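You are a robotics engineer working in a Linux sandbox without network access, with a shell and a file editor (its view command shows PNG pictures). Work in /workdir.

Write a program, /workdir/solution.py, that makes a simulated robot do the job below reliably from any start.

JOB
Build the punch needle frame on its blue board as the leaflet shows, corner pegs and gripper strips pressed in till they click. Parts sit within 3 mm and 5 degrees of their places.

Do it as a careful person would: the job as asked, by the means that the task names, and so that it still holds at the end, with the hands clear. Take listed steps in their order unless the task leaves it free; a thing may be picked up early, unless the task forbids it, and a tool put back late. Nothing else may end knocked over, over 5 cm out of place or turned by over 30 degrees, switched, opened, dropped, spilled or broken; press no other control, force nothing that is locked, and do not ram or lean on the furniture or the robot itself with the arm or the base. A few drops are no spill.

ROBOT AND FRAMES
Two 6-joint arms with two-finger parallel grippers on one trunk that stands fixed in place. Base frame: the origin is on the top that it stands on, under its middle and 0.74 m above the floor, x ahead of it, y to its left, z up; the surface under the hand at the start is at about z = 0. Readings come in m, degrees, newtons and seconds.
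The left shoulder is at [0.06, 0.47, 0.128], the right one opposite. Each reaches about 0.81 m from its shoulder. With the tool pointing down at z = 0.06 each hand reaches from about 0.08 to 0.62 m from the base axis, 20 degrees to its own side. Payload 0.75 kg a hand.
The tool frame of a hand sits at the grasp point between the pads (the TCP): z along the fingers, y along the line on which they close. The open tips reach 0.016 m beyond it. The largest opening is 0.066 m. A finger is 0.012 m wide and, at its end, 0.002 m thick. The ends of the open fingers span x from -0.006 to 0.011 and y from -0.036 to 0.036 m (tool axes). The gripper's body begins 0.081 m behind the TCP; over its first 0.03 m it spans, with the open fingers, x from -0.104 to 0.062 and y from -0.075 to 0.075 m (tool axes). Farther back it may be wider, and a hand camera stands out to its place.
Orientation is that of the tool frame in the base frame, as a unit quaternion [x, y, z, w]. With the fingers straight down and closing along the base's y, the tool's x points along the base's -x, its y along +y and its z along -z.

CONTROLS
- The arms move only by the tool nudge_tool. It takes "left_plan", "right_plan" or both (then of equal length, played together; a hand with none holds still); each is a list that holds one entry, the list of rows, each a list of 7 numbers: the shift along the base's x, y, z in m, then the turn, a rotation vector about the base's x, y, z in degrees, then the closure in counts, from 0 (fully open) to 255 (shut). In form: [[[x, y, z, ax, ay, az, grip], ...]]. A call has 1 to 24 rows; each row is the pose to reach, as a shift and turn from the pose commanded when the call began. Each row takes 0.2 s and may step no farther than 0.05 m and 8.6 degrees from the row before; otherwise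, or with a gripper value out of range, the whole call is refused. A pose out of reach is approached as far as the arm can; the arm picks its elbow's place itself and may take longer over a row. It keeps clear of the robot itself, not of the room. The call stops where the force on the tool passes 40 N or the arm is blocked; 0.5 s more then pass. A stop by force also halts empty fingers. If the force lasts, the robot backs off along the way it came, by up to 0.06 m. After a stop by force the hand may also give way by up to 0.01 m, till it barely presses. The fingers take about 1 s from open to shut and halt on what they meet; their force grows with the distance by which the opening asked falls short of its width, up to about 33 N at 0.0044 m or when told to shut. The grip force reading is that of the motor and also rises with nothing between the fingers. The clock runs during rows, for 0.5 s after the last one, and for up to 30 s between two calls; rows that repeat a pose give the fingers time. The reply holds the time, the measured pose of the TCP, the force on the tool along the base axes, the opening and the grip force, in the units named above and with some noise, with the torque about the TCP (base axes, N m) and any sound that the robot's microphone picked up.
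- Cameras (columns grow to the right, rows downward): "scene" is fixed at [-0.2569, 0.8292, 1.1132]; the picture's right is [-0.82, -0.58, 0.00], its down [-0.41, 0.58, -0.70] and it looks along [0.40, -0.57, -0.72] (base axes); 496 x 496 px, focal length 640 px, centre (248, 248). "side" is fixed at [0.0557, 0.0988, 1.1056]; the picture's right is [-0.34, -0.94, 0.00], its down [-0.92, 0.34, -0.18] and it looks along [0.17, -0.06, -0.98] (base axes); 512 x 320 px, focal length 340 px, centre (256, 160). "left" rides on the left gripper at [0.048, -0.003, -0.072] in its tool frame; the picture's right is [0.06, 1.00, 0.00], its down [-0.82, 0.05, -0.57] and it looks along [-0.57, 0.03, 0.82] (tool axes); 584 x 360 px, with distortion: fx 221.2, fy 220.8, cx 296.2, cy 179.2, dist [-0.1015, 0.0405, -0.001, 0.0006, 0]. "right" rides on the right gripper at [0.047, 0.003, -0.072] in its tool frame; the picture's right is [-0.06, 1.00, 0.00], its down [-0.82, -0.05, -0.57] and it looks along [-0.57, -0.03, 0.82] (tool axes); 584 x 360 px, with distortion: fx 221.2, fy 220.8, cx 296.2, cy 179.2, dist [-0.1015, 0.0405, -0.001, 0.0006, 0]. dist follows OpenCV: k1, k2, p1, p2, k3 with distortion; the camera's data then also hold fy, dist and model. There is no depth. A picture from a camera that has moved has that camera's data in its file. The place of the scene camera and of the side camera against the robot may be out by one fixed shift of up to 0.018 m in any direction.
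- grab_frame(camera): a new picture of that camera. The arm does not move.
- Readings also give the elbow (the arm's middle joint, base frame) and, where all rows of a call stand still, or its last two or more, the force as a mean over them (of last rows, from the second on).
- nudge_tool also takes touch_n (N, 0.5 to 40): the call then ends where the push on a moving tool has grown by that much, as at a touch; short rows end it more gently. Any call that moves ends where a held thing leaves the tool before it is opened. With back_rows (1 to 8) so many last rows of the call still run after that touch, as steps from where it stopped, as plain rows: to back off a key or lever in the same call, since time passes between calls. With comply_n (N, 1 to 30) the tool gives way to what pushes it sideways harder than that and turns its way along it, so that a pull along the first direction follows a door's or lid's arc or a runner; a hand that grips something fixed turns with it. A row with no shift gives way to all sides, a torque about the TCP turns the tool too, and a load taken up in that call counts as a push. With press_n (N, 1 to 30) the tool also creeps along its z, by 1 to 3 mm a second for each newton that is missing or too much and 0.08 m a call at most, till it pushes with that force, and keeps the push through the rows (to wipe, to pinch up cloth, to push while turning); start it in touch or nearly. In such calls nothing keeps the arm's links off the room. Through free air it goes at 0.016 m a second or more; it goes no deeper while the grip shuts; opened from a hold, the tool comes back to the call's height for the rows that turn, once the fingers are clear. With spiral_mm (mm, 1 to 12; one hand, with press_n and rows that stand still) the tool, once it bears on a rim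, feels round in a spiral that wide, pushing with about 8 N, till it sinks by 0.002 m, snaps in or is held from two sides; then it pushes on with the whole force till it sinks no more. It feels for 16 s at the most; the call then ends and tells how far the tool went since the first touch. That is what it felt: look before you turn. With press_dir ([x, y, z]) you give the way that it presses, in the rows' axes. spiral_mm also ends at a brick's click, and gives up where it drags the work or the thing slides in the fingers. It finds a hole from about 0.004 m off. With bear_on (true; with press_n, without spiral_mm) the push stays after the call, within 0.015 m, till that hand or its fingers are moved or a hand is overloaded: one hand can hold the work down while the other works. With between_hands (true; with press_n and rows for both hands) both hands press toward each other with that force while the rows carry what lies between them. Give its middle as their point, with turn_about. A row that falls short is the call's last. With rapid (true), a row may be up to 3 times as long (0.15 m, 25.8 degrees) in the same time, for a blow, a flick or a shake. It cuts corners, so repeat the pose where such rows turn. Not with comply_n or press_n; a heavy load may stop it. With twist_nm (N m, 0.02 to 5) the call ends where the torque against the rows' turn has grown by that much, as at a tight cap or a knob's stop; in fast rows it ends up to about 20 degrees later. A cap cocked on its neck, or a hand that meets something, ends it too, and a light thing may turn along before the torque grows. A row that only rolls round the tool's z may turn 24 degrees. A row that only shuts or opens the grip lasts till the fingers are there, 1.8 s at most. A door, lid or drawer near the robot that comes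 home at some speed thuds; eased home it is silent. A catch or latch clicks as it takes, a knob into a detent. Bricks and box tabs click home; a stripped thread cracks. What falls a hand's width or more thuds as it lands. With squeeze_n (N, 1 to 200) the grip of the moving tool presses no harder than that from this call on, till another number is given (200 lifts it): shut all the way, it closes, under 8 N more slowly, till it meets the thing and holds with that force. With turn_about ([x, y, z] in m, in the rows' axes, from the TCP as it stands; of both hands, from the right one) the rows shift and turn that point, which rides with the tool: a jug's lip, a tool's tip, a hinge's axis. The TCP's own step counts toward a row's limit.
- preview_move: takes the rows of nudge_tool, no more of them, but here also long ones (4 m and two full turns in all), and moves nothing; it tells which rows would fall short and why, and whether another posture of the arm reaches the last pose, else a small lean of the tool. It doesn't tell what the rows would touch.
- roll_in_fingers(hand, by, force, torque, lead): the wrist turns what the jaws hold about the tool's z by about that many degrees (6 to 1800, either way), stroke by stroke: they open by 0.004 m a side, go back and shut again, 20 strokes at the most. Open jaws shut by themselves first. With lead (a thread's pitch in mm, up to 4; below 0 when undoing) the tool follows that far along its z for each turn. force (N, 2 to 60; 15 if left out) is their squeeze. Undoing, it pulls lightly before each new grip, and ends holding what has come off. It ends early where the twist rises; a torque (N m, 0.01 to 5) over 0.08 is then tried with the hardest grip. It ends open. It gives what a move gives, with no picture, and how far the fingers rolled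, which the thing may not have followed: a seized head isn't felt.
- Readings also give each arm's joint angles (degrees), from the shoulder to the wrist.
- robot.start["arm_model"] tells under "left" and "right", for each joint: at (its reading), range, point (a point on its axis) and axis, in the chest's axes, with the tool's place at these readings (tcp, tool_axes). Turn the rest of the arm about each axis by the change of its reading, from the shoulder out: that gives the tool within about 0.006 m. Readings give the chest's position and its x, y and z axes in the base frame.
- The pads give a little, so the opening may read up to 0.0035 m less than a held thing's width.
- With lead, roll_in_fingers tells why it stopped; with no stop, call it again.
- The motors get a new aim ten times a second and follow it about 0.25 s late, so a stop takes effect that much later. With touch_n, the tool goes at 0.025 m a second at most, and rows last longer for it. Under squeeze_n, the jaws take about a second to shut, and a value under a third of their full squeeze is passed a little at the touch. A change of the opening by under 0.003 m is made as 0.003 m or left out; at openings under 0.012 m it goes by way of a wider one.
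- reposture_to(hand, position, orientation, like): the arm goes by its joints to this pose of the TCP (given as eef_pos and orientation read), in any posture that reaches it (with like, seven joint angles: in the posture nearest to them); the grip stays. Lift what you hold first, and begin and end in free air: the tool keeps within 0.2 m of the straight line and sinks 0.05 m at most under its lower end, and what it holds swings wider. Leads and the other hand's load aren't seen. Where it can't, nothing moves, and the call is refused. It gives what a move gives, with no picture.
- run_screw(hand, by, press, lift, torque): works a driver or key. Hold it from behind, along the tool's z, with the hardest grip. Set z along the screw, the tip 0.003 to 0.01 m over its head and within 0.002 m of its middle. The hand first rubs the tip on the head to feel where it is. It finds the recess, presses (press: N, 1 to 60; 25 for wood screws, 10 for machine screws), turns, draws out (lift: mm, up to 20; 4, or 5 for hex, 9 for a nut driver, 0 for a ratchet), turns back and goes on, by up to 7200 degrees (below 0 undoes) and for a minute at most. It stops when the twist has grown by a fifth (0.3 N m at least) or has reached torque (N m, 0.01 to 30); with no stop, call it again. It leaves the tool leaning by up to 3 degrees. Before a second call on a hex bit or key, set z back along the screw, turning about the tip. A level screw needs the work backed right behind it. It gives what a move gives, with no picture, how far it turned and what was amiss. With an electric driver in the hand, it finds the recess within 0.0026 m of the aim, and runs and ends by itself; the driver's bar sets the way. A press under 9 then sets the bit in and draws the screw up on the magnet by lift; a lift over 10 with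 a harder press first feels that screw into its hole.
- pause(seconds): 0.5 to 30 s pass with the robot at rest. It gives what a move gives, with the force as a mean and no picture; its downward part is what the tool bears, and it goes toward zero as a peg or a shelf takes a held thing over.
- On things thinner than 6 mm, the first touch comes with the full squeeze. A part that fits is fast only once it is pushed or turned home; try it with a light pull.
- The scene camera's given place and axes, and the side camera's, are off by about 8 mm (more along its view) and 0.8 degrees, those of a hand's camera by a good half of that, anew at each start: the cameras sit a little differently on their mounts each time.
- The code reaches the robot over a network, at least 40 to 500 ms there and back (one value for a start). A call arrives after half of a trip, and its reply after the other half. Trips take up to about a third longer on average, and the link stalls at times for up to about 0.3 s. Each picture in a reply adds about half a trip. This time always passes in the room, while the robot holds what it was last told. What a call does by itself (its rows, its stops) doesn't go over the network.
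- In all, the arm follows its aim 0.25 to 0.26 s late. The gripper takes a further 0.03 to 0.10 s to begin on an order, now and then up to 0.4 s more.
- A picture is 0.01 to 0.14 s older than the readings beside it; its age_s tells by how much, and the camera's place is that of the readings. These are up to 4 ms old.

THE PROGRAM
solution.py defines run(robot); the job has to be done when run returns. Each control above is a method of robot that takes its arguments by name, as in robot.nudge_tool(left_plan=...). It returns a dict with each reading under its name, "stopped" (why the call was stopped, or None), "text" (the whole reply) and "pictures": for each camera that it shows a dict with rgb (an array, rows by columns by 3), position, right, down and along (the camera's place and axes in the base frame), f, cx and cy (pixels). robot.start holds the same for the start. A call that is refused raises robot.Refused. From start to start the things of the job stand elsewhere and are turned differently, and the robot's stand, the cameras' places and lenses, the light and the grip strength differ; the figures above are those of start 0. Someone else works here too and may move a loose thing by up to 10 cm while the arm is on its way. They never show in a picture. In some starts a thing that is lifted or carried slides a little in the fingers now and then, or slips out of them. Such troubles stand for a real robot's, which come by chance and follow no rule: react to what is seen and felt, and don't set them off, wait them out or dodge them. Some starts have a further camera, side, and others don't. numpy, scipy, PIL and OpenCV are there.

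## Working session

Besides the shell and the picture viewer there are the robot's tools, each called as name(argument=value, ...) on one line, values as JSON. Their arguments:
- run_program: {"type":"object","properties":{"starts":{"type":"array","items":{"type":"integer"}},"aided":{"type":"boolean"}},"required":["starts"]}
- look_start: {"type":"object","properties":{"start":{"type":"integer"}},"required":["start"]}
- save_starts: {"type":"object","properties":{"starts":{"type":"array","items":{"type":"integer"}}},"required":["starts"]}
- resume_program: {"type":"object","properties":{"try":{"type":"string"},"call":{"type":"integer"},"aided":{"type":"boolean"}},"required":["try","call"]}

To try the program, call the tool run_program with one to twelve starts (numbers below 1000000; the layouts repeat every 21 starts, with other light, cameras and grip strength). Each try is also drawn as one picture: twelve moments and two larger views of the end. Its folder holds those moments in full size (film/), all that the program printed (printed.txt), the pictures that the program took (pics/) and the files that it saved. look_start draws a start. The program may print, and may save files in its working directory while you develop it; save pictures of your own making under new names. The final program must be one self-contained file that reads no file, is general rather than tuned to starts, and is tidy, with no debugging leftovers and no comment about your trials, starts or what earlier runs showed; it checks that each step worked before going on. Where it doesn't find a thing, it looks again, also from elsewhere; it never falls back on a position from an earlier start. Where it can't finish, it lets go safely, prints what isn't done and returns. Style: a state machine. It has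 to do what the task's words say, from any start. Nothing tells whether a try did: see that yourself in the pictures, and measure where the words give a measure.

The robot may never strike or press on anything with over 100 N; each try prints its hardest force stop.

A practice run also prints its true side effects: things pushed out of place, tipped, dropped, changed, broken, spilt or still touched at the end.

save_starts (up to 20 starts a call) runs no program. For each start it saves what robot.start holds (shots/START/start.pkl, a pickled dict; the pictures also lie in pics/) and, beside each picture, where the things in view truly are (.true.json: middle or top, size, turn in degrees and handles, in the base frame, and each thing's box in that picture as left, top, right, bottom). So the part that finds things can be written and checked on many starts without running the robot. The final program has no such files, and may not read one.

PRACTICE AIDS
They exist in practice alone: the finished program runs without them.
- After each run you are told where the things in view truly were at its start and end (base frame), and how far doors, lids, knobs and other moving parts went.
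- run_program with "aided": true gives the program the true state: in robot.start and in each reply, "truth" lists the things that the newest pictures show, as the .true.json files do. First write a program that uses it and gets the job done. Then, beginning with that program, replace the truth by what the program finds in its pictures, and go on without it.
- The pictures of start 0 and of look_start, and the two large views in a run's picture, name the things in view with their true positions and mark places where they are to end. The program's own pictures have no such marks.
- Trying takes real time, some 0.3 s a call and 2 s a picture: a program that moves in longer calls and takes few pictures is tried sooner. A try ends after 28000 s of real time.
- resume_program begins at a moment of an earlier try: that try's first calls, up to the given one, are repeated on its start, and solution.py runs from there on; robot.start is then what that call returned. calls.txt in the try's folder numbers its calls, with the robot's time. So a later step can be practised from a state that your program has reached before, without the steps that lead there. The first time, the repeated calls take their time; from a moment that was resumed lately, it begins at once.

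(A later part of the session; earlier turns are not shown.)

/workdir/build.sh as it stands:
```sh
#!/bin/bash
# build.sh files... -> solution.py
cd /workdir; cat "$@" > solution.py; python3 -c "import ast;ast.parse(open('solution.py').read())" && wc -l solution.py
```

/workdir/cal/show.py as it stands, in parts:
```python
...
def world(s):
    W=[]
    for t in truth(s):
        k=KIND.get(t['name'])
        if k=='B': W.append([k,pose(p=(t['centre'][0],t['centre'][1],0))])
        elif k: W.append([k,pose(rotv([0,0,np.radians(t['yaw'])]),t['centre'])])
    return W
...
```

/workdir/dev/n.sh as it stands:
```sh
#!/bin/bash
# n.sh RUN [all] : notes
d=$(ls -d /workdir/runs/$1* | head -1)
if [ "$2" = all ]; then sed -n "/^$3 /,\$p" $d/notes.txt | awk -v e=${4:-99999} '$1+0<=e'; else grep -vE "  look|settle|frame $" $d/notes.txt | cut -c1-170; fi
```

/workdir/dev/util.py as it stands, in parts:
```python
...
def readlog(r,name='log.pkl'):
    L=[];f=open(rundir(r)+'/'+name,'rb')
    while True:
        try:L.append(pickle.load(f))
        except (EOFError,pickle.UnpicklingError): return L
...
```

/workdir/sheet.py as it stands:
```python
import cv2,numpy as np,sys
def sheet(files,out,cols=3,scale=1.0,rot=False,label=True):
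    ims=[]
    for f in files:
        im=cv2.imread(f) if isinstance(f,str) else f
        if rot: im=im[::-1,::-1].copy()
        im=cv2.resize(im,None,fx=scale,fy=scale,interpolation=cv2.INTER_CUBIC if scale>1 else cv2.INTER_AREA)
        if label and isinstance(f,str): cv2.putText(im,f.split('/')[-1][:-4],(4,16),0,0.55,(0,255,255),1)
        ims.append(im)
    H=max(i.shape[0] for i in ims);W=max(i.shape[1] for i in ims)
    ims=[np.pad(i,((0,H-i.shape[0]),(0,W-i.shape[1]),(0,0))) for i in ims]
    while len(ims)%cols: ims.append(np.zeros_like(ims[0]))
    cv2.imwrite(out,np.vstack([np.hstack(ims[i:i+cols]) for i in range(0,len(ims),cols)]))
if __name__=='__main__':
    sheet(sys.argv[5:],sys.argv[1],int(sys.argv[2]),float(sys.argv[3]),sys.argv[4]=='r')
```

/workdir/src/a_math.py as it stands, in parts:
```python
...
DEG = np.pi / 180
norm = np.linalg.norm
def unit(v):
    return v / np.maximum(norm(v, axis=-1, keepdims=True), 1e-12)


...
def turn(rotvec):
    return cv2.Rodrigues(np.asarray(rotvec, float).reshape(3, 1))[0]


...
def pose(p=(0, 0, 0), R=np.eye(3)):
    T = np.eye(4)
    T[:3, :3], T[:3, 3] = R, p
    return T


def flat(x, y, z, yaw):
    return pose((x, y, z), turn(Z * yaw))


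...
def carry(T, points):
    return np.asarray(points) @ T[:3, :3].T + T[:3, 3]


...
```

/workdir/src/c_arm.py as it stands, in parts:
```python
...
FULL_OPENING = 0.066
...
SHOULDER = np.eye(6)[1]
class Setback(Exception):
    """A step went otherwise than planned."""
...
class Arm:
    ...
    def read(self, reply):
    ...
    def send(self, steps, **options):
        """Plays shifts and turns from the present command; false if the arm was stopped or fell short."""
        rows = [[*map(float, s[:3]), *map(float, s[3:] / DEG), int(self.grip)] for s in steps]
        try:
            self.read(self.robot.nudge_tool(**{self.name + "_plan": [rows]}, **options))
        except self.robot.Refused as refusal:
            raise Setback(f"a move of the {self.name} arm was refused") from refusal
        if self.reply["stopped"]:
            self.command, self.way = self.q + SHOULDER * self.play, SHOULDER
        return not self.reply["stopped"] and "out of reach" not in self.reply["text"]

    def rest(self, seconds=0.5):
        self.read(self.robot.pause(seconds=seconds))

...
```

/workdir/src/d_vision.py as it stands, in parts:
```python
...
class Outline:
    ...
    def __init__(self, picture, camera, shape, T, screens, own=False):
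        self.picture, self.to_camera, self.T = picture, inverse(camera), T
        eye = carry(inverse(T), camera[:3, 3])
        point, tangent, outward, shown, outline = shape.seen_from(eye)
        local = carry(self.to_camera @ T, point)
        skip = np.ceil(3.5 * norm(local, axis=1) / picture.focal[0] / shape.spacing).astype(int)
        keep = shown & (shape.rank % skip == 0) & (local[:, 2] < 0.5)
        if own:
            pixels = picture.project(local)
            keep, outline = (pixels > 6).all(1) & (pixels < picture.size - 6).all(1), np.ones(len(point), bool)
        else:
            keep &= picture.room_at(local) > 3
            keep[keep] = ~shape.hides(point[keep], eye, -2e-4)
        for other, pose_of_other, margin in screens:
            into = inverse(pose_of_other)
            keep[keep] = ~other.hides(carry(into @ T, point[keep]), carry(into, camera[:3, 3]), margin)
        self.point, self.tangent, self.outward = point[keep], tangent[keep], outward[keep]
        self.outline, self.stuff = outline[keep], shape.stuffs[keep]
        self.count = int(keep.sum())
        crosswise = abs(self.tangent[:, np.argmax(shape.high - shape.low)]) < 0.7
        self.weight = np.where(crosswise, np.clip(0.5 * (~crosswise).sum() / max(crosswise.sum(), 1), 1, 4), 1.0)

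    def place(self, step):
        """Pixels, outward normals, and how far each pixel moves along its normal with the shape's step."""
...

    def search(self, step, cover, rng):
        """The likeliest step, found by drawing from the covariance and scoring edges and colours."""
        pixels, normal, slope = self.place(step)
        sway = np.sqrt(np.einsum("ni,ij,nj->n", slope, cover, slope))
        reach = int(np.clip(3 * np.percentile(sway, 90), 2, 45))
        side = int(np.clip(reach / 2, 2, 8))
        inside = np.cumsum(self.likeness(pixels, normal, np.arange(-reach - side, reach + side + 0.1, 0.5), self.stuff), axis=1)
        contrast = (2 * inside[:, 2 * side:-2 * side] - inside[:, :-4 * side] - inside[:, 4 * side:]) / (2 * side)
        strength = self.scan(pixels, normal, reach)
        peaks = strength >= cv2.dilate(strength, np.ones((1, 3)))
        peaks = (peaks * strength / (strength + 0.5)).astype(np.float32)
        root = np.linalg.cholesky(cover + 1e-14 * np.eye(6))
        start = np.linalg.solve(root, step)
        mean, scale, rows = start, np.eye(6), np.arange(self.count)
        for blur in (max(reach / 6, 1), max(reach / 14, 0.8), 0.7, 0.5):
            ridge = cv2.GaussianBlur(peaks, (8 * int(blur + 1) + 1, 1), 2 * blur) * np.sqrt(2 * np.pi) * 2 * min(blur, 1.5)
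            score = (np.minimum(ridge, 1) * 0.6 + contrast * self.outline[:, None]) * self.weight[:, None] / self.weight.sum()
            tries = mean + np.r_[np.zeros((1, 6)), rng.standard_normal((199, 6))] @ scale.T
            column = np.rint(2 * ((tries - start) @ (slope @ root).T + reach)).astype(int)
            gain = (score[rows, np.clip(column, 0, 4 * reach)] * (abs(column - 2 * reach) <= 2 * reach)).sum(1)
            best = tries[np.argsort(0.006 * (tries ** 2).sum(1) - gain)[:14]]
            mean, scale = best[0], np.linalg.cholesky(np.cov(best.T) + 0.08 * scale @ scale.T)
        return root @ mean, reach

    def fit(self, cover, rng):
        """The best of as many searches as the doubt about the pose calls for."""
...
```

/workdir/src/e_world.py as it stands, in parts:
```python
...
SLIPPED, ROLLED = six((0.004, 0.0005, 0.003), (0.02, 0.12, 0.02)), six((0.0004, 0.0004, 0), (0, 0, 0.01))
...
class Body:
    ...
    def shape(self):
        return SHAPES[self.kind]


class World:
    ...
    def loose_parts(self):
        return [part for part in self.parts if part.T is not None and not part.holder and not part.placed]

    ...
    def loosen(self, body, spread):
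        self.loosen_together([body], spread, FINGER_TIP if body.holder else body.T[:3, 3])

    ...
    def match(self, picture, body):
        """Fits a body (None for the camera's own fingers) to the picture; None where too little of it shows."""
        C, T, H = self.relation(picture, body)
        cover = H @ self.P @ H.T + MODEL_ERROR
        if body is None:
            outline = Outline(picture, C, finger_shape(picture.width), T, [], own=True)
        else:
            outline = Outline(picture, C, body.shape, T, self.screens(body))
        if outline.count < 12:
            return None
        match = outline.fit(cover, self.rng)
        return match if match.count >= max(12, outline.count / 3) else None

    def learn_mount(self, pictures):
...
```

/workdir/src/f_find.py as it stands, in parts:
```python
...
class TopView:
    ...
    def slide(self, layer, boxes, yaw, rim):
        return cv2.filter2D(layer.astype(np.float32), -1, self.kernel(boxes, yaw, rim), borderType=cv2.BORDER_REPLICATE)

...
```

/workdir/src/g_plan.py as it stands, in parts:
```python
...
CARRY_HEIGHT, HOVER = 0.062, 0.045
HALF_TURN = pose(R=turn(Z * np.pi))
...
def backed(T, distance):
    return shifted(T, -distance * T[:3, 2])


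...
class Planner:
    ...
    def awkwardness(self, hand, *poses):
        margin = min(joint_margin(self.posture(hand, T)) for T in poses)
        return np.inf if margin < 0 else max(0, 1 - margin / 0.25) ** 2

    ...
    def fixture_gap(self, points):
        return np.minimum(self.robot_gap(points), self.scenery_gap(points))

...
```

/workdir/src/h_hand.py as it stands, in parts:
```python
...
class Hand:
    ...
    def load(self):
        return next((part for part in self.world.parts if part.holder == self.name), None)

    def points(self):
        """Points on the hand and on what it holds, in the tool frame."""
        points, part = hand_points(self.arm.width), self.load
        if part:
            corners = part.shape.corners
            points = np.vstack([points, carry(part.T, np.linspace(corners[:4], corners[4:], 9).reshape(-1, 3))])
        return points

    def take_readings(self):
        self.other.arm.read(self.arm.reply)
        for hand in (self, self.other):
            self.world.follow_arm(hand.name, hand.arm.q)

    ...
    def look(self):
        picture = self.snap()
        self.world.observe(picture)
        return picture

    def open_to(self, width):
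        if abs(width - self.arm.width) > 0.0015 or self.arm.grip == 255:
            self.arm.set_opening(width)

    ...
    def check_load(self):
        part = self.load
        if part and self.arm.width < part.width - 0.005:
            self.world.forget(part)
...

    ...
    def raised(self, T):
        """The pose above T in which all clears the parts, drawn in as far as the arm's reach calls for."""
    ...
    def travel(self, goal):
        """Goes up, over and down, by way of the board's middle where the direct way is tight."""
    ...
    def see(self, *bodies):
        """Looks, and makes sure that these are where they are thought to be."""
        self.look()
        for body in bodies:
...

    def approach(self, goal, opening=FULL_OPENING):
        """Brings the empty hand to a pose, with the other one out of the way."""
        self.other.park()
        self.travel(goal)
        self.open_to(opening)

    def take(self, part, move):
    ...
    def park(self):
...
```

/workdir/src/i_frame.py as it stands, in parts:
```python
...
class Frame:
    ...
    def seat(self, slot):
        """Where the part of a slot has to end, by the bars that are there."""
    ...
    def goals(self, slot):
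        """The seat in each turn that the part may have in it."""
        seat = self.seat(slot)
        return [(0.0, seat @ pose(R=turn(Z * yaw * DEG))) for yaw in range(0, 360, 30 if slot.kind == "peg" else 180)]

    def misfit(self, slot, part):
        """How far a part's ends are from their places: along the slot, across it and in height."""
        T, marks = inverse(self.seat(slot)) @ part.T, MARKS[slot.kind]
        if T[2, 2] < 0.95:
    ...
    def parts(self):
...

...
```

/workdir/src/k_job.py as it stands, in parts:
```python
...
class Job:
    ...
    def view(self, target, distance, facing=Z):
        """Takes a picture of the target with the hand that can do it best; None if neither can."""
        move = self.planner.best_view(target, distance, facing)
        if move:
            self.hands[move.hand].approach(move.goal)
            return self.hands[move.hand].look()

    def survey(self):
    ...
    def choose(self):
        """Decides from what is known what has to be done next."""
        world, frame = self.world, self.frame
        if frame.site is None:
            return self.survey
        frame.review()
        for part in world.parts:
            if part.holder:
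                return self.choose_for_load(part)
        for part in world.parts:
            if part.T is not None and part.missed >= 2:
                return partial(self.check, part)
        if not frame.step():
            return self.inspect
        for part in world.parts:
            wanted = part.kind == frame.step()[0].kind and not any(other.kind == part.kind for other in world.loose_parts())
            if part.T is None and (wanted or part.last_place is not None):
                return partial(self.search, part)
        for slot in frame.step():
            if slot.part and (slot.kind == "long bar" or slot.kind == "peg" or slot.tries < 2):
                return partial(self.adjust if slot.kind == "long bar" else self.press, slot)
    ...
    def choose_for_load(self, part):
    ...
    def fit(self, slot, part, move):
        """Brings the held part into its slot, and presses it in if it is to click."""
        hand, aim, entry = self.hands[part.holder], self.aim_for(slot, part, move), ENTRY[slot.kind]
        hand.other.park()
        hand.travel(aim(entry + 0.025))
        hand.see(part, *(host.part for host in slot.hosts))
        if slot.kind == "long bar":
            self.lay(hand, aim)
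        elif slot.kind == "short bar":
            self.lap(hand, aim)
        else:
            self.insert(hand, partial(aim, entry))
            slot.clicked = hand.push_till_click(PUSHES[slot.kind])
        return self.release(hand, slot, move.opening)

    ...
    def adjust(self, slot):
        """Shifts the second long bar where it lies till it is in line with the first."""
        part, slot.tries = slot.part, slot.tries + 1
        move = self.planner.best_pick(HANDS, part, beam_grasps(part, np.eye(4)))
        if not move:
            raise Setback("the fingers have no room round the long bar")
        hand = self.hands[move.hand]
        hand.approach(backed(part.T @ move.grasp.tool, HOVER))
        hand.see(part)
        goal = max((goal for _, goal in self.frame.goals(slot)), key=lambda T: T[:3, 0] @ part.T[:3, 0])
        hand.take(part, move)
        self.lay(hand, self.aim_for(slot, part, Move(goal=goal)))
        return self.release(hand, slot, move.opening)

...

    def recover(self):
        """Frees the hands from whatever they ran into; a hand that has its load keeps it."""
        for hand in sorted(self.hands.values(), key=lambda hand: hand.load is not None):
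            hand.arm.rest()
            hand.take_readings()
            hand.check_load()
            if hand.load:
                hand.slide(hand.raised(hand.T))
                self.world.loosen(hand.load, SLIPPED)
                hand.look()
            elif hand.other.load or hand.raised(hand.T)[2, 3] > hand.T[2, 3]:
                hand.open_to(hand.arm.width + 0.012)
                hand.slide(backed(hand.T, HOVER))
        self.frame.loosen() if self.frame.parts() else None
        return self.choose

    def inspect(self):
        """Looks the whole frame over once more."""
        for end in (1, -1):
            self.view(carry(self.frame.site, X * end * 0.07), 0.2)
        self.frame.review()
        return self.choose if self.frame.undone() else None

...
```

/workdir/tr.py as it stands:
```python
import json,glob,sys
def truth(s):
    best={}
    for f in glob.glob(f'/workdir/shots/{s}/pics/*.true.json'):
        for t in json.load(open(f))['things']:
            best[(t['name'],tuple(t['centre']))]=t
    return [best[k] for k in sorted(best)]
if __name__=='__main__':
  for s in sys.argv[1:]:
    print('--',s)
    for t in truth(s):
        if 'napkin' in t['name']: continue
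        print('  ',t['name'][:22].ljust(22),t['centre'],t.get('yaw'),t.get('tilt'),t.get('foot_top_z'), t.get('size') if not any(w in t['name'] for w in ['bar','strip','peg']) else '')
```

View /workdir/v/a.png

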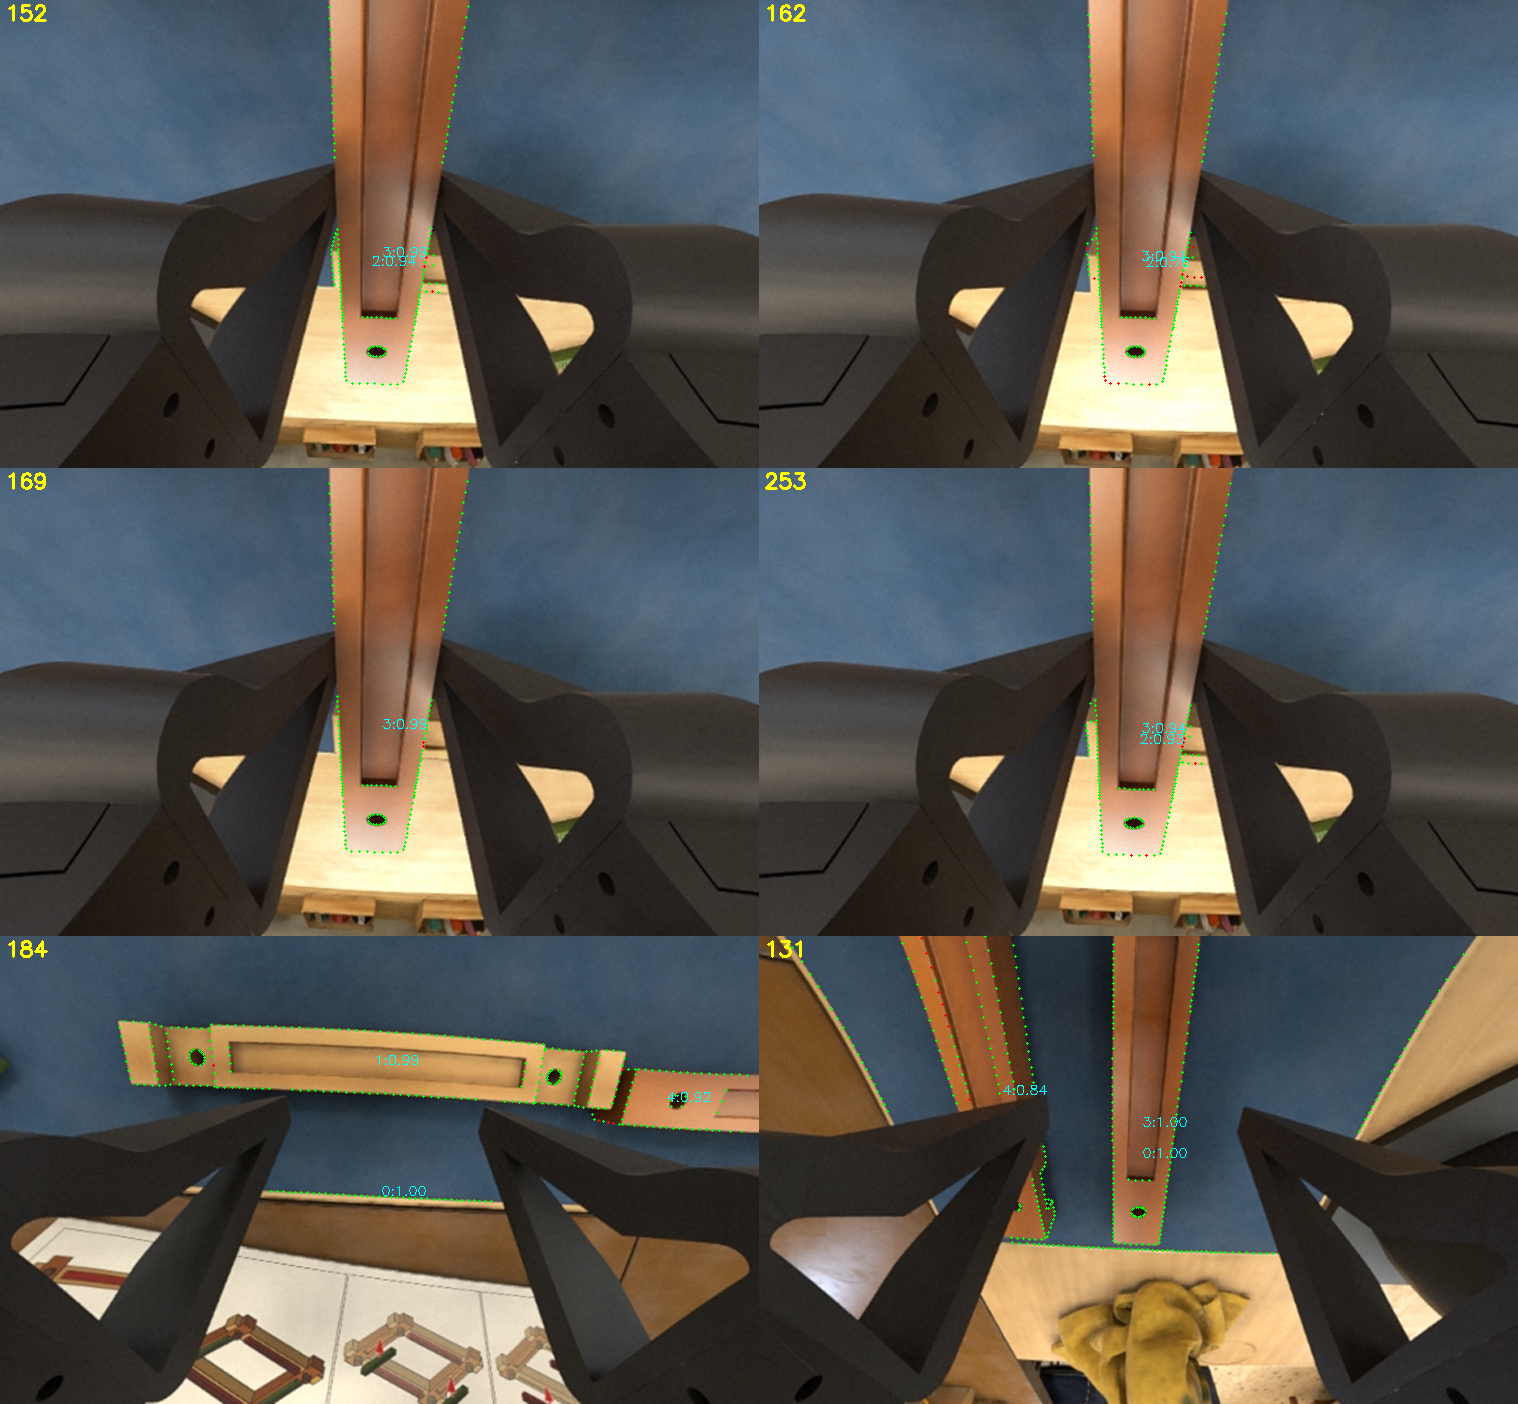

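```bash
cd /workdir; cat > dev/ed.py <<'E'
def sub(f,a,b):
    f='/workdir/src/'+[x for x in __import__('os').listdir('/workdir/src') if x[0]==f][0]
    s=open(f).read();assert s.count(a)==1,(f,s.count(a),a);open(f,'w').write(s.replace(a,b))
def span(f,a,b,new):
    f='/workdir/src/'+[x for x in __import__('os').listdir('/workdir/src') if x[0]==f][0]
    s=open(f).read();assert s.count(a)==1,(f,s.count(a),a);i=s.index(a);j=s.index(b,i+1) if b else len(s);open(f,'w').write(s[:i]+new+s[j:])
E
cd dev; python3 - <<'E'
from ed import *
sub('c','''        if self.reply["stopped"]:
            self.command, self.way = self.q + SHOULDER * self.play, SHOULDER
        return not self.reply["stopped"] and "out of reach" not in self.reply["text"]
''','''        if self.reply["stopped"] or "out of reach" in self.reply["text"]:
            self.command, self.way = self.q + SHOULDER * self.play, SHOULDER
            return False
        return True
''')
sub('d','''        keep = shown & (shape.rank % skip == 0) & (local[:, 2] < 0.5)
''','''        keep = shown & (shape.rank % skip == 0) & (local[:, 2] < 0.5)
        facing = keep.sum()
''')
sub('d','''        self.count = int(keep.sum())
''','''        self.count = int(keep.sum())
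        self.scant = self.count < min(45, 0.3 * facing)
''')
sub('d','''    def search(self, step, cover, rng):
        """The likeliest step, found by drawing from the covariance and scoring edges and colours."""
        pixels, normal, slope = self.place(step)
        sway = np.sqrt(np.einsum("ni,ij,nj->n", slope, cover, slope))
        reach = int(np.clip(3 * np.percentile(sway, 90), 2, 45))
''','''    def sway(self, cover):
        """By how many pixels the edges may be off."""
        slope = self.place(np.zeros(6))[2]
        return np.percentile(np.sqrt(np.einsum("ni,ij,nj->n", slope, cover, slope)), 90)

    def search(self, step, cover, rng):
        """The likeliest step, found by drawing from the covariance and scoring edges and colours."""
        pixels, normal, slope = self.place(step)
        reach = int(np.clip(3 * self.sway(cover), 2, 45))
''')
sub('e','''        if outline.count < 12:
            return None
        match = outline.fit(cover, self.rng)
        return match if match.count >= max(12, outline.count / 3) else None
''','''        if outline.count < 12 or outline.scant and outline.sway(cover) > 1.5:
            return None
        match = outline.fit(cover, self.rng)
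        return match if match.count >= max(12, outline.count / 3) and (match.quality > 0.8 or not outline.scant) else None
''')
sub('h','''        """Brings the empty hand to a pose, with the other one out of the way."""
        self.other.park()
        self.travel(goal)
        self.open_to(opening)
''','''        """Goes to a pose with the other hand out of the way, and opens if there is no load."""
        self.other.park()
        self.travel(goal)
        if not self.load:
            self.open_to(FULL_OPENING)

    def look_about(self, goal):
        """Looks from both sides of a pose, where the load hides less of what lies under it."""
        for offset in (-0.07, 0.05):
            T = self.raised(goal @ pose(X * offset))
            if np.isfinite(self.planner.awkwardness(self.name, T)) and self.planner.fixture_gap(carry(T, self.points())).min() > 0:
                self.travel(T)
                self.look()
''')
sub('h','def approach(self, goal, opening=FULL_OPENING):','def approach(self, goal):')
sub('i','''        seat = self.seat(slot)
        return [(0.0, seat @ pose(R=turn(Z * yaw * DEG))) for yaw in range(0, 360, 30 if slot.kind == "peg" else 180)]
''','''        seat = self.seat(slot)
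        if slot.kind != "peg":
            return [(0.0, seat), (0.0, seat @ HALF_TURN)]
        inward = unit((self.site[:3, 3] - seat[:3, 3]) * (1, 1, 0))
        return [(1 - T[:3, 0] @ inward, T) for T in (seat @ flat(0, 0, 0, yaw * DEG) for yaw in range(15, 360, 30))]
''')
sub('i','"""The seat in each turn that the part may have in it."""','"""The seat in each turn that the part may have in it; over a peg, the camera is best inside the frame."""')
sub('k','''            self.hands[move.hand].approach(move.goal)
            return self.hands[move.hand].look()
''','''            hand = self.hands[move.hand]
            hand.approach(hand.raised(move.goal) if hand.load else move.goal)
            return hand.look()
''')
sub('k','''        for part in world.parts:
            if part.holder:
                return self.choose_for_load(part)
        for part in world.parts:
            if part.T is not None and part.missed >= 2:
                return partial(self.check, part)
''','''        load = next((part for part in world.parts if part.holder), None)
        for part in frame.parts() + ([] if load else world.loose_parts()):
            if part.missed >= 2:
                return partial(self.check, part)
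        if load:
            return self.choose_for_load(load)
''')
sub('k','''        hand.travel(aim(entry + 0.025))
        hand.see(part, *(host.part for host in slot.hosts))
''','''        if slot.kind != "peg":
            hand.look_about(aim(entry))
        hand.travel(aim(entry + 0.025))
        hand.see(part)
        if any(host.part.missed for host in slot.hosts):
            raise Setback("the frame is not where it was")
''')
span('k','    def recover(self):','    def inspect','''    def recover(self):
        """Frees the hands from whatever they ran into; a hand that has its load keeps it."""
        for hand in sorted(self.hands.values(), key=lambda hand: hand.load is not None):
            hand.arm.rest()
            hand.take_readings()
            hand.check_load()
            low = hand.raised(hand.T)[2, 3] > hand.T[2, 3] + 0.01
            if low and self.frame.parts():
                self.frame.loosen()
            if hand.load:
                hand.slide(hand.raised(hand.T))
                self.world.loosen(hand.load, SLIPPED)
                hand.look()
            elif low or norm(hand.T[:3, 3] - hand.other.T[:3, 3]) < 0.1:
                hand.open_to(hand.arm.width + 0.012)
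                hand.slide(backed(hand.T, HOVER))
        return self.choose

''')
E
cd ..; ./build.sh src/*.py dev/log.py dev/main.py; echo runs/027_start30/snap/147.pkl | sed 's#^#/workdir/#' > resume.txt; sed -n 145,149p runs/027_start30/calls.txt | cut -c1-100
```

```text
2358 solution.py
145 224.4 s nudge_tool
146 225.7 s pause
147 225.9 s grab_frame
148 230.4 s nudge_tool
149 234.7 s nudge_tool
```

resume_program(try="027_start30", call=147, aided=true)

```text
start 30: the program ran to its end; ended at 626 s after 357 calls; force stops 0; side effects: frame short is still touched; picture: runs/028_start30/film.png
truly, at the start (base frame, m): long frame bar middle [0.195, 0.379, 0.02], turned -100.0 degrees; short frame bar middle [0.307, 0.385, 0.02], turned -90.0 degrees; short frame bar middle [0.382, 0.385, 0.02], turned -90.0 degrees; long gripper strip middle [0.177, -0.134, 0.015], turned -141.0 degrees; long gripper strip middle [0.275, -0.14, 0.015], turned -90.0 degrees; short gripper strip middle [0.096, 0.024, 0.007], turned 117.0 degrees; short gripper strip middle [0.416, -0.123, 0.015], turned -51.0 degrees; corner peg middle [0.215, -0.225, 0.017], turned 97.0 degrees; corner peg middle [0.146, -0.29, 0.009], turned -49.0 degrees; corner peg middle [0.317, -0.225, 0.017], turned -120.0 degrees; corner peg middle [0.435, -0.257, 0.017], turned -135.0 degrees; long frame bar middle [0.401, 0.094, 0.02], turned 100.0 degrees; frame kit board middle [0.317, 0.105, 0.016], turned -90.0 degrees; frame leaflet middle [0.611, 0.11, 0.133], turned -97.0 degrees; cream napkin middle [0.327, -0.442, 0.022], its own corners [[0.408, -0.372, 0.001], [0.369, -0.493, 0.001], [0.342, -0.557, 0.001], [0.297, -0.387, 0.045]], 24% lying open
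truly, at the end (base frame, m): long frame bar middle [0.369, 0.146, 0.02], turned -88.0 degrees; short frame bar middle [0.269, 0.421, 0.159], turned 150.0 degrees; short frame bar middle [0.382, 0.386, 0.02], turned -90.0 degrees; long gripper strip middle [0.177, -0.134, 0.015], turned -141.0 degrees; long gripper strip middle [0.275, -0.14, 0.015], turned -90.0 degrees; short gripper strip middle [0.096, 0.024, 0.007], turned 117.0 degrees; short gripper strip middle [0.416, -0.123, 0.015], turned -51.0 degrees; corner peg middle [0.215, -0.233, 0.017], turned -174.0 degrees; corner peg middle [0.146, -0.29, 0.009], turned -49.0 degrees; corner peg middle [0.321, -0.217, 0.017], turned 150.0 degrees; corner peg middle [0.44, -0.251, 0.017], turned 135.0 degrees; long frame bar middle [0.211, 0.14, 0.02], turned -88.0 degrees; cream napkin middle [0.327, -0.442, 0.022], its own corners [[0.408, -0.372, 0.001], [0.369, -0.493, 0.001], [0.342, -0.557, 0.001], [0.297, -0.387, 0.045]], 24% lying open; yellow t-shirt middle [0.286, 0.68, 0.032], its own corners (two of the hem, then the upper outer ends) [[0.29, 0.601, 0.001], [0.282, 0.673, 0.001], [0.384, 0.729, 0.001], [0.209, 0.625, 0.001]], the middle of its top edge [0.308, 0.764, 0.005], 20% lying open; frame kit board middle [0.317, 0.105, 0.016], turned -90.0 degrees
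bar in hand was found.
Setback: no place for the short bar in hand was found.
Setback: no place for the short bar in hand was found.
Setback: no place for the short bar in hand was found.
Setback: no place for the short bar in hand was found.
Setback: no place for the short bar in hand was found.
Setback: no place for the short bar in hand was found.
Setback: no place for the short bar in hand was found.
Setback: no place for the short bar in hand was found.
Setback: no place for the short bar in hand was found.
Setback: no place for the short bar in hand was found.
Setback: no place for the short bar in hand was found.
Setback: no place for the short bar in hand was found.
Setback: no place for the short bar in hand was found.
Setback: no place for the short bar in hand was found.
Setback: no place for the short bar in hand was found.
Setback: no place for the short bar in hand was found.
Setback: no place for the short bar in hand was found.
Setback: no place for the short bar in hand was found.
Setback: no place for the short bar in hand was found.
Setback: no place for the short bar in hand was found.
Setback: no place for the short bar in hand was found.
Setback: no place for the short bar in hand was found.
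Setback: no place for the short bar in hand was found.
Setback: no place for the short bar in hand was found.
Setback: no place for the short bar in hand was found.
Setback: no place for the short bar in hand was found.
Setback: no place for the short bar in hand was found.
Setback: no place for the short bar in hand was found.
Setback: no place for the short bar in hand was found.
Setback: no place for the short bar in hand was found.
Setback: no place for the short bar in hand was found.
Setback: no place for the short bar in hand was found.
Setback: no place for the short bar in hand was found.
Setback: no place for the short bar in hand was found.
Setback: no place for the short bar in hand was found.
Setback: no place for the short bar in hand was found.
Setback: no place for the short bar in hand was found.
Setback: no place for the short bar in hand was found.
Setback: no place for the short bar in hand was found.
Setback: no place for the short bar in hand was found.
Setback: no place for the short bar in hand was found.
Setback: no place for the short bar in hand was found.
Setback: no place for the short bar in hand was found.
Not done: long bar, short bar, short bar, peg, peg, peg, peg, long strip, long strip, short strip, short strip.
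```

```bash
cd /workdir; dev/n.sh 028 all 147 330 | cut -c1-200 | head -90
```

```text
147 resumed /workdir/runs/027_start30/snap/147.pkl [np.float64(0.0001), np.float64(0.0001)]
147   frame 1:[0.3 1.1 0.1]
147 FIT s2 p3 [left c0.1 o48 g[ 0.5  0.  -1.9] at[0.3  0.24 0.02]] t=226
152   look l 3h:1.00 2:0.97
155   look l 3h:0.97 1:1.00 2:0.82 4:1.00
158   look l 3h:0.99 2:0.83
161   look l 3h:0.98 2:0.95
167     settle 0.40 (6)
170   look l 3h:1.00 2:0.86
178     settle 0.58 (8)
181   look l 3h:0.97
184   look l 3h:1.00
192     settle 1.00 (8)
195   look l 3h:0.99
199     settle 0.49 (4)
202   look l 3h:0.99
205   look l 3h:1.00
213     settle 1.11 (8)
216   look l 3h:0.99
224     settle 2.51 (8)
227   look l 3h:0.82
230   look l 3h:0.96
238     settle 1.01 (8)
241   look l 3h:1.00 2:0.93
249     settle 3.52 (8)
252   look l 3h:0.98 2:0.77
252 SETBACK the short bar didn't drop into the notches
252 RECOVER t=355
257   look l 3h:1.00 1:1.00
257   frame 1:[2.5 3.5 0.9]
257 SETBACK no place for the short bar in hand was found
257 RECOVER t=361
262   look l 1:1.00 3h:1.00
262   frame 1:[2.5 3.5 1. ]
262 SETBACK no place for the short bar in hand was found
262 RECOVER t=366
267   look l 1:1.00 3h:1.00
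267   frame 1:[2.5 3.5 1. ]
267 SETBACK no place for the short bar in hand was found
267 RECOVER t=371
272   look l 1:1.00 3h:1.00
272   frame 1:[2.5 3.4 1. ]
272 SETBACK no place for the short bar in hand was found
272 RECOVER t=377
277   look l 1:0.96 3h:1.00
277   frame 1:[2.5 3.4 1.1]
277 SETBACK no place for the short bar in hand was found
277 RECOVER t=382
282   look l 1:0.96 3h:1.00
282   frame 1:[2.6 3.4 1.1]
282 SETBACK no place for the short bar in hand was found
282 RECOVER t=387
287   look l 1:0.97 3h:1.00
287   frame 1:[2.6 3.4 1.2]
287 SETBACK no place for the short bar in hand was found
287 RECOVER t=392
292   look l 1:0.97 4:0.91 3h:1.00
292   frame 1:[2.5 3.4 1.2]
292 SETBACK no place for the short bar in hand was found
292 RECOVER t=397
297   look l 1:0.97 4:0.82 3h:1.00
297   frame 1:[2.6 3.4 1.3]
297 SETBACK no place for the short bar in hand was found
297 RECOVER t=403
302   look l 1:0.97 4:0.92 3h:1.00
302   frame 1:[2.6 3.4 1.3]
302 SETBACK no place for the short bar in hand was found
302 RECOVER t=408
307   look l 1:0.97 4:0.92 3h:1.00
307   frame 1:[2.6 3.4 1.4]
307 SETBACK no place for the short bar in hand was found
307 RECOVER t=413
312   look l 1:0.97 4:0.93 3h:1.00
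312   frame 1:[2.6 3.4 1.4]
312 SETBACK no place for the short bar in hand was found
312 RECOVER t=418
317   look l 1:0.96 4:0.93 3h:1.00
317   frame 1:[2.6 3.3 1.4]
317 SETBACK no place for the short bar in hand was found
317 RECOVER t=424
322   look l 1:0.96 4:1.00 3h:1.00
322   frame 1:[2.6 3.3 1.5]
322 SETBACK no place for the short bar in hand was found
322 RECOVER t=429
327   look l 1:0.97 4:0.95 3h:1.00
327   frame 1:[2.6 3.3 1.5]
327 SETBACK no place for the short bar in hand was found
327 RECOVER t=434
```

```bash
cd /workdir/dev; cat > tv.py <<'E'
"""tv.py run n0 n1 word.. : truth vs estimates"""
from util import *
r,a,b=sys.argv[1],int(sys.argv[2]),int(sys.argv[3]);K={l[0]:l for l in readlog(r,'looks.pkl')}
KI={'long frame bar':(1,2),'short frame bar':(3,4),'long gripper strip':(5,6),'short gripper strip':(7,8),'corner peg':(9,10,11,12)}
want=[int(x) for x in sys.argv[4:]]
for n,name,kw,x in readlog(r):
    if a<=n<=b and name=='grab_frame' and n in K:
        o=[]
        for t in x.get('truth',[]):
            if t['name'] in KI:
                c=lambda T:(T[:3,3]-(.0035*T[:3,2] if 'peg' in t['name'] else 0))
                C=[(np.linalg.norm(c(K[n][3][i])-t['centre']),i) for i in KI[t['name']] if K[n][3][i] is not None]
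                if C and min(C)[1] in want:
                    i=min(C)[1];T=K[n][3][i];o.append((i,f"p{i} {(np.array(t['centre'])*1e3).astype(int)} y{t['yaw']:.0f} t{t['tilt']} est {(c(T)*1e3).round(1)} y{np.degrees(np.arctan2(T[1,0],T[0,0])):.1f} t{np.degrees(np.arccos(min(1,T[2,2]))):.1f}"))
        print(n,' | '.join(s for i,s in sorted(o)))
    elif a<=n<=b and '-f' in os.environ.get('F','') and 'left_ft_force' in x: print('   ',n,name,x['left_eef_pos'],x['left_ft_force'],x.get('stopped'))
E
F=-f python3 tv.py 028 150 205 1 2 3; python3 lk.py 028 152 155 161 170 181 202 -s 1.2
```

```text
    150 nudge_tool [0.2284, 0.2417, 0.087] [-3.4, 5.0, -1.6] None
    151 pause [0.2285, 0.2415, 0.0872] [-1.6, 4.3, -1.0] None
152 p1 [375 137  20] y-90 t0 est [383.1 136.8  20.1] y90.4 t0.0 | p2 [217 135  20] y-90 t0 est [224.  135.5  20. ] y-89.7 t0.0 | p3 [225 237  74] y0 t1 est [232.6 236.8  74.7] y-179.7 t1.5
    153 nudge_tool [0.3415, 0.2436, 0.0838] [-5.2, 3.8, -1.6] None
    154 pause [0.3419, 0.2434, 0.0841] [-5.1, 3.7, -1.0] None
155 p1 [375 137  20] y-90 t0 est [383.  136.7  20.1] y90.4 t0.0 | p2 [217 135  20] y-90 t0 est [224.  135.8  20. ] y-89.6 t0.0 | p3 [342 239  71] y1 t1 est [349.5 239.4  71.5] y-179.4 t0.4
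    156 nudge_tool [0.2952, 0.2401, 0.0785] [2.8, -3.0, 0.9] None
    157 pause [0.295, 0.2402, 0.0783] [3.1, -3.1, 1.1] None
158 p1 [375 137  20] y-90 t0 est [383.  136.8  20.1] y90.4 t0.0 | p2 [217 135  20] y-90 t0 est [224.  135.9  20. ] y-89.7 t0.0 | p3 [293 236  66] y1 t0 est [301.3 236.4  65.9] y-179.3 t0.7
    159 nudge_tool [0.2963, 0.2415, 0.0603] [0.6, -1.4, 2.0] None
    160 pause [0.2962, 0.2417, 0.0599] [-0.7, -1.2, 1.4] None
161 p1 [375 137  20] y-90 t0 est [383.  136.7  20.1] y90.4 t0.0 | p2 [217 135  20] y-90 t0 est [224.  135.9  20. ] y-89.7 t0.0 | p3 [295 238  47] y0 t0 est [303.  237.9  47.3] y179.7 t0.2
    162 nudge_tool [0.296, 0.2422, 0.0589] [-0.1, -0.4, 0.4] None
    163 nudge_tool [0.2955, 0.2425, 0.0579] [0.6, 0.8, 0.6] None
    164 nudge_tool [0.2954, 0.2422, 0.0584] [3.6, -4.1, -3.0] None
    165 nudge_tool [0.2952, 0.2421, 0.0585] [2.9, -2.3, -2.6] None
    166 nudge_tool [0.2949, 0.2417, 0.0586] [1.4, -1.1, -3.5] None
    167 nudge_tool [0.295, 0.2416, 0.0589] [0.7, -1.0, -4.6] None
    168 nudge_tool [0.2942, 0.2403, 0.0495] [0.7, 0.3, 2.7] None
    169 pause [0.2939, 0.2405, 0.0491] [-0.1, -0.1, 1.8] None
170 p1 [375 136  20] y-90 t0 est [383.  136.7  20.1] y90.4 t0.0 | p2 [217 135  20] y-90 t0 est [224.  135.8  20. ] y-89.7 t0.0 | p3 [293 236  36] y0 t1 est [301.5 236.5  36.9] y-179.6 t1.3
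    171 nudge_tool [0.2941, 0.2402, 0.0487] [-0.4, -2.2, 1.5] None
    172 nudge_tool [0.2944, 0.241, 0.0486] [-1.5, -0.7, 1.2] None
    173 nudge_tool [0.2942, 0.2412, 0.0476] [-1.2, -1.0, 0.9] None
    174 nudge_tool [0.2945, 0.2412, 0.0478] [3.3, -4.5, -3.0] None
    175 nudge_tool [0.2945, 0.2413, 0.0479] [2.8, -5.1, -3.2] None
    176 nudge_tool [0.2944, 0.2414, 0.0479] [3.4, -4.8, -2.8] None
    177 nudge_tool [0.2944, 0.2414, 0.0488] [4.7, -4.4, -2.6] None
    178 nudge_tool [0.2946, 0.2413, 0.049] [3.0, -3.4, -2.6] None
    179 nudge_tool [0.2998, 0.2397, 0.0389] [1.5, 2.3, 17.3] None
    180 pause [0.2998, 0.2396, 0.0388] [2.1, 1.1, 21.7] None
181 p1 [378 136  20] y-90 t0 est [383.  136.7  20.1] y90.4 t0.0 | p2 [223 136  25] y-90 t27 est [224.  135.8  20. ] y-89.7 t0.0 | p3 [299 236  26] y0 t3 est [307.8 236.   26.9] y179.9 t3.4
    182 nudge_tool [0.2888, 0.241, 0.0523] [5.3, -3.1, -4.1] None
    183 pause [0.2885, 0.2412, 0.0523] [3.9, -3.7, -2.7] None
184 p1 [373 139  20] y-88 t0 est [383.  136.7  20.1] y90.4 t0.0 | p2 [212 136  20] y-88 t0 est [224.  135.8  20. ] y-89.7 t0.0 | p3 [288 238  40] y1 t1 est [296.2 238.4  40.5] y-179.1 t1.1
    185 nudge_tool [0.2938, 0.2413, 0.06] [0.2, 0.4, -3.7] None
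    186 nudge_tool [0.2952, 0.2406, 0.063] [0.4, -1.5, -3.2] None
    187 nudge_tool [0.2949, 0.2404, 0.0589] [-0.9, 2.3, 0.8] None
    188 nudge_tool [0.2948, 0.2407, 0.0567] [-2.4, 3.3, -0.3] None
    189 nudge_tool [0.295, 0.2403, 0.058] [1.8, -2.5, -3.0] None
    190 nudge_tool [0.2933, 0.2412, 0.0597] [5.3, -5.1, -1.7] None
    191 nudge_tool [0.2931, 0.2418, 0.0572] [-4.4, 2.8, -0.5] None
    192 nudge_tool [0.2948, 0.2408, 0.0591] [0.7, 0.3, -5.1] None
    193 nudge_tool [0.2958, 0.2403, 0.0481] [1.2, -0.6, 5.8] None
    194 pause [0.2957, 0.2404, 0.0477] [1.1, -0.8, 4.6] None
195 p1 [373 139  20] y-88 t0 est [383.  136.7  20.1] y90.4 t0.0 | p2 [212 136  20] y-88 t0 est [224.  135.8  20. ] y-89.7 t0.0 | p3 [295 237  35] y1 t2 est [303.6 237.7  36.1] y-179.3 t1.7
    196 nudge_tool [0.2931, 0.2407, 0.0451] [0.0, -0.7, 1.1] None
    197 nudge_tool [0.2936, 0.2413, 0.0474] [3.3, -3.4, -2.4] None
    198 nudge_tool [0.294, 0.2413, 0.049] [4.1, -4.6, -2.8] None
    199 nudge_tool [0.2939, 0.2413, 0.0491] [3.7, -4.4, -2.0] None
    200 nudge_tool [0.2946, 0.2404, 0.0425] [-9.1, 8.5, 29.0] None
    201 pause [0.2948, 0.2402, 0.0423] [-7.0, 8.0, 28.4] None
202 p1 [373 138  20] y-88 t0 est [383.  136.7  20.1] y90.4 t0.0 | p2 [212 137  20] y-88 t0 est [224.  135.8  20. ] y-89.7 t0.0 | p3 [294 237  32] y0 t0 est [302.1 237.1  32.3] y-179.5 t0.5
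    203 nudge_tool [0.294, 0.2401, 0.0473] [0.5, 0.3, -5.6] None
    204 pause [0.2942, 0.2398, 0.0478] [0.8, -0.4, -5.0] None
205 p1 [373 138  20] y-88 t0 est [383.  136.7  20.1] y90.4 t0.0 | p2 [212 137  20] y-88 t0 est [224.  135.8  20. ] y-89.7 t0.0 | p3 [293 237  38] y1 t2 est [301.2 236.9  38. ] y-179.5 t1.2
```

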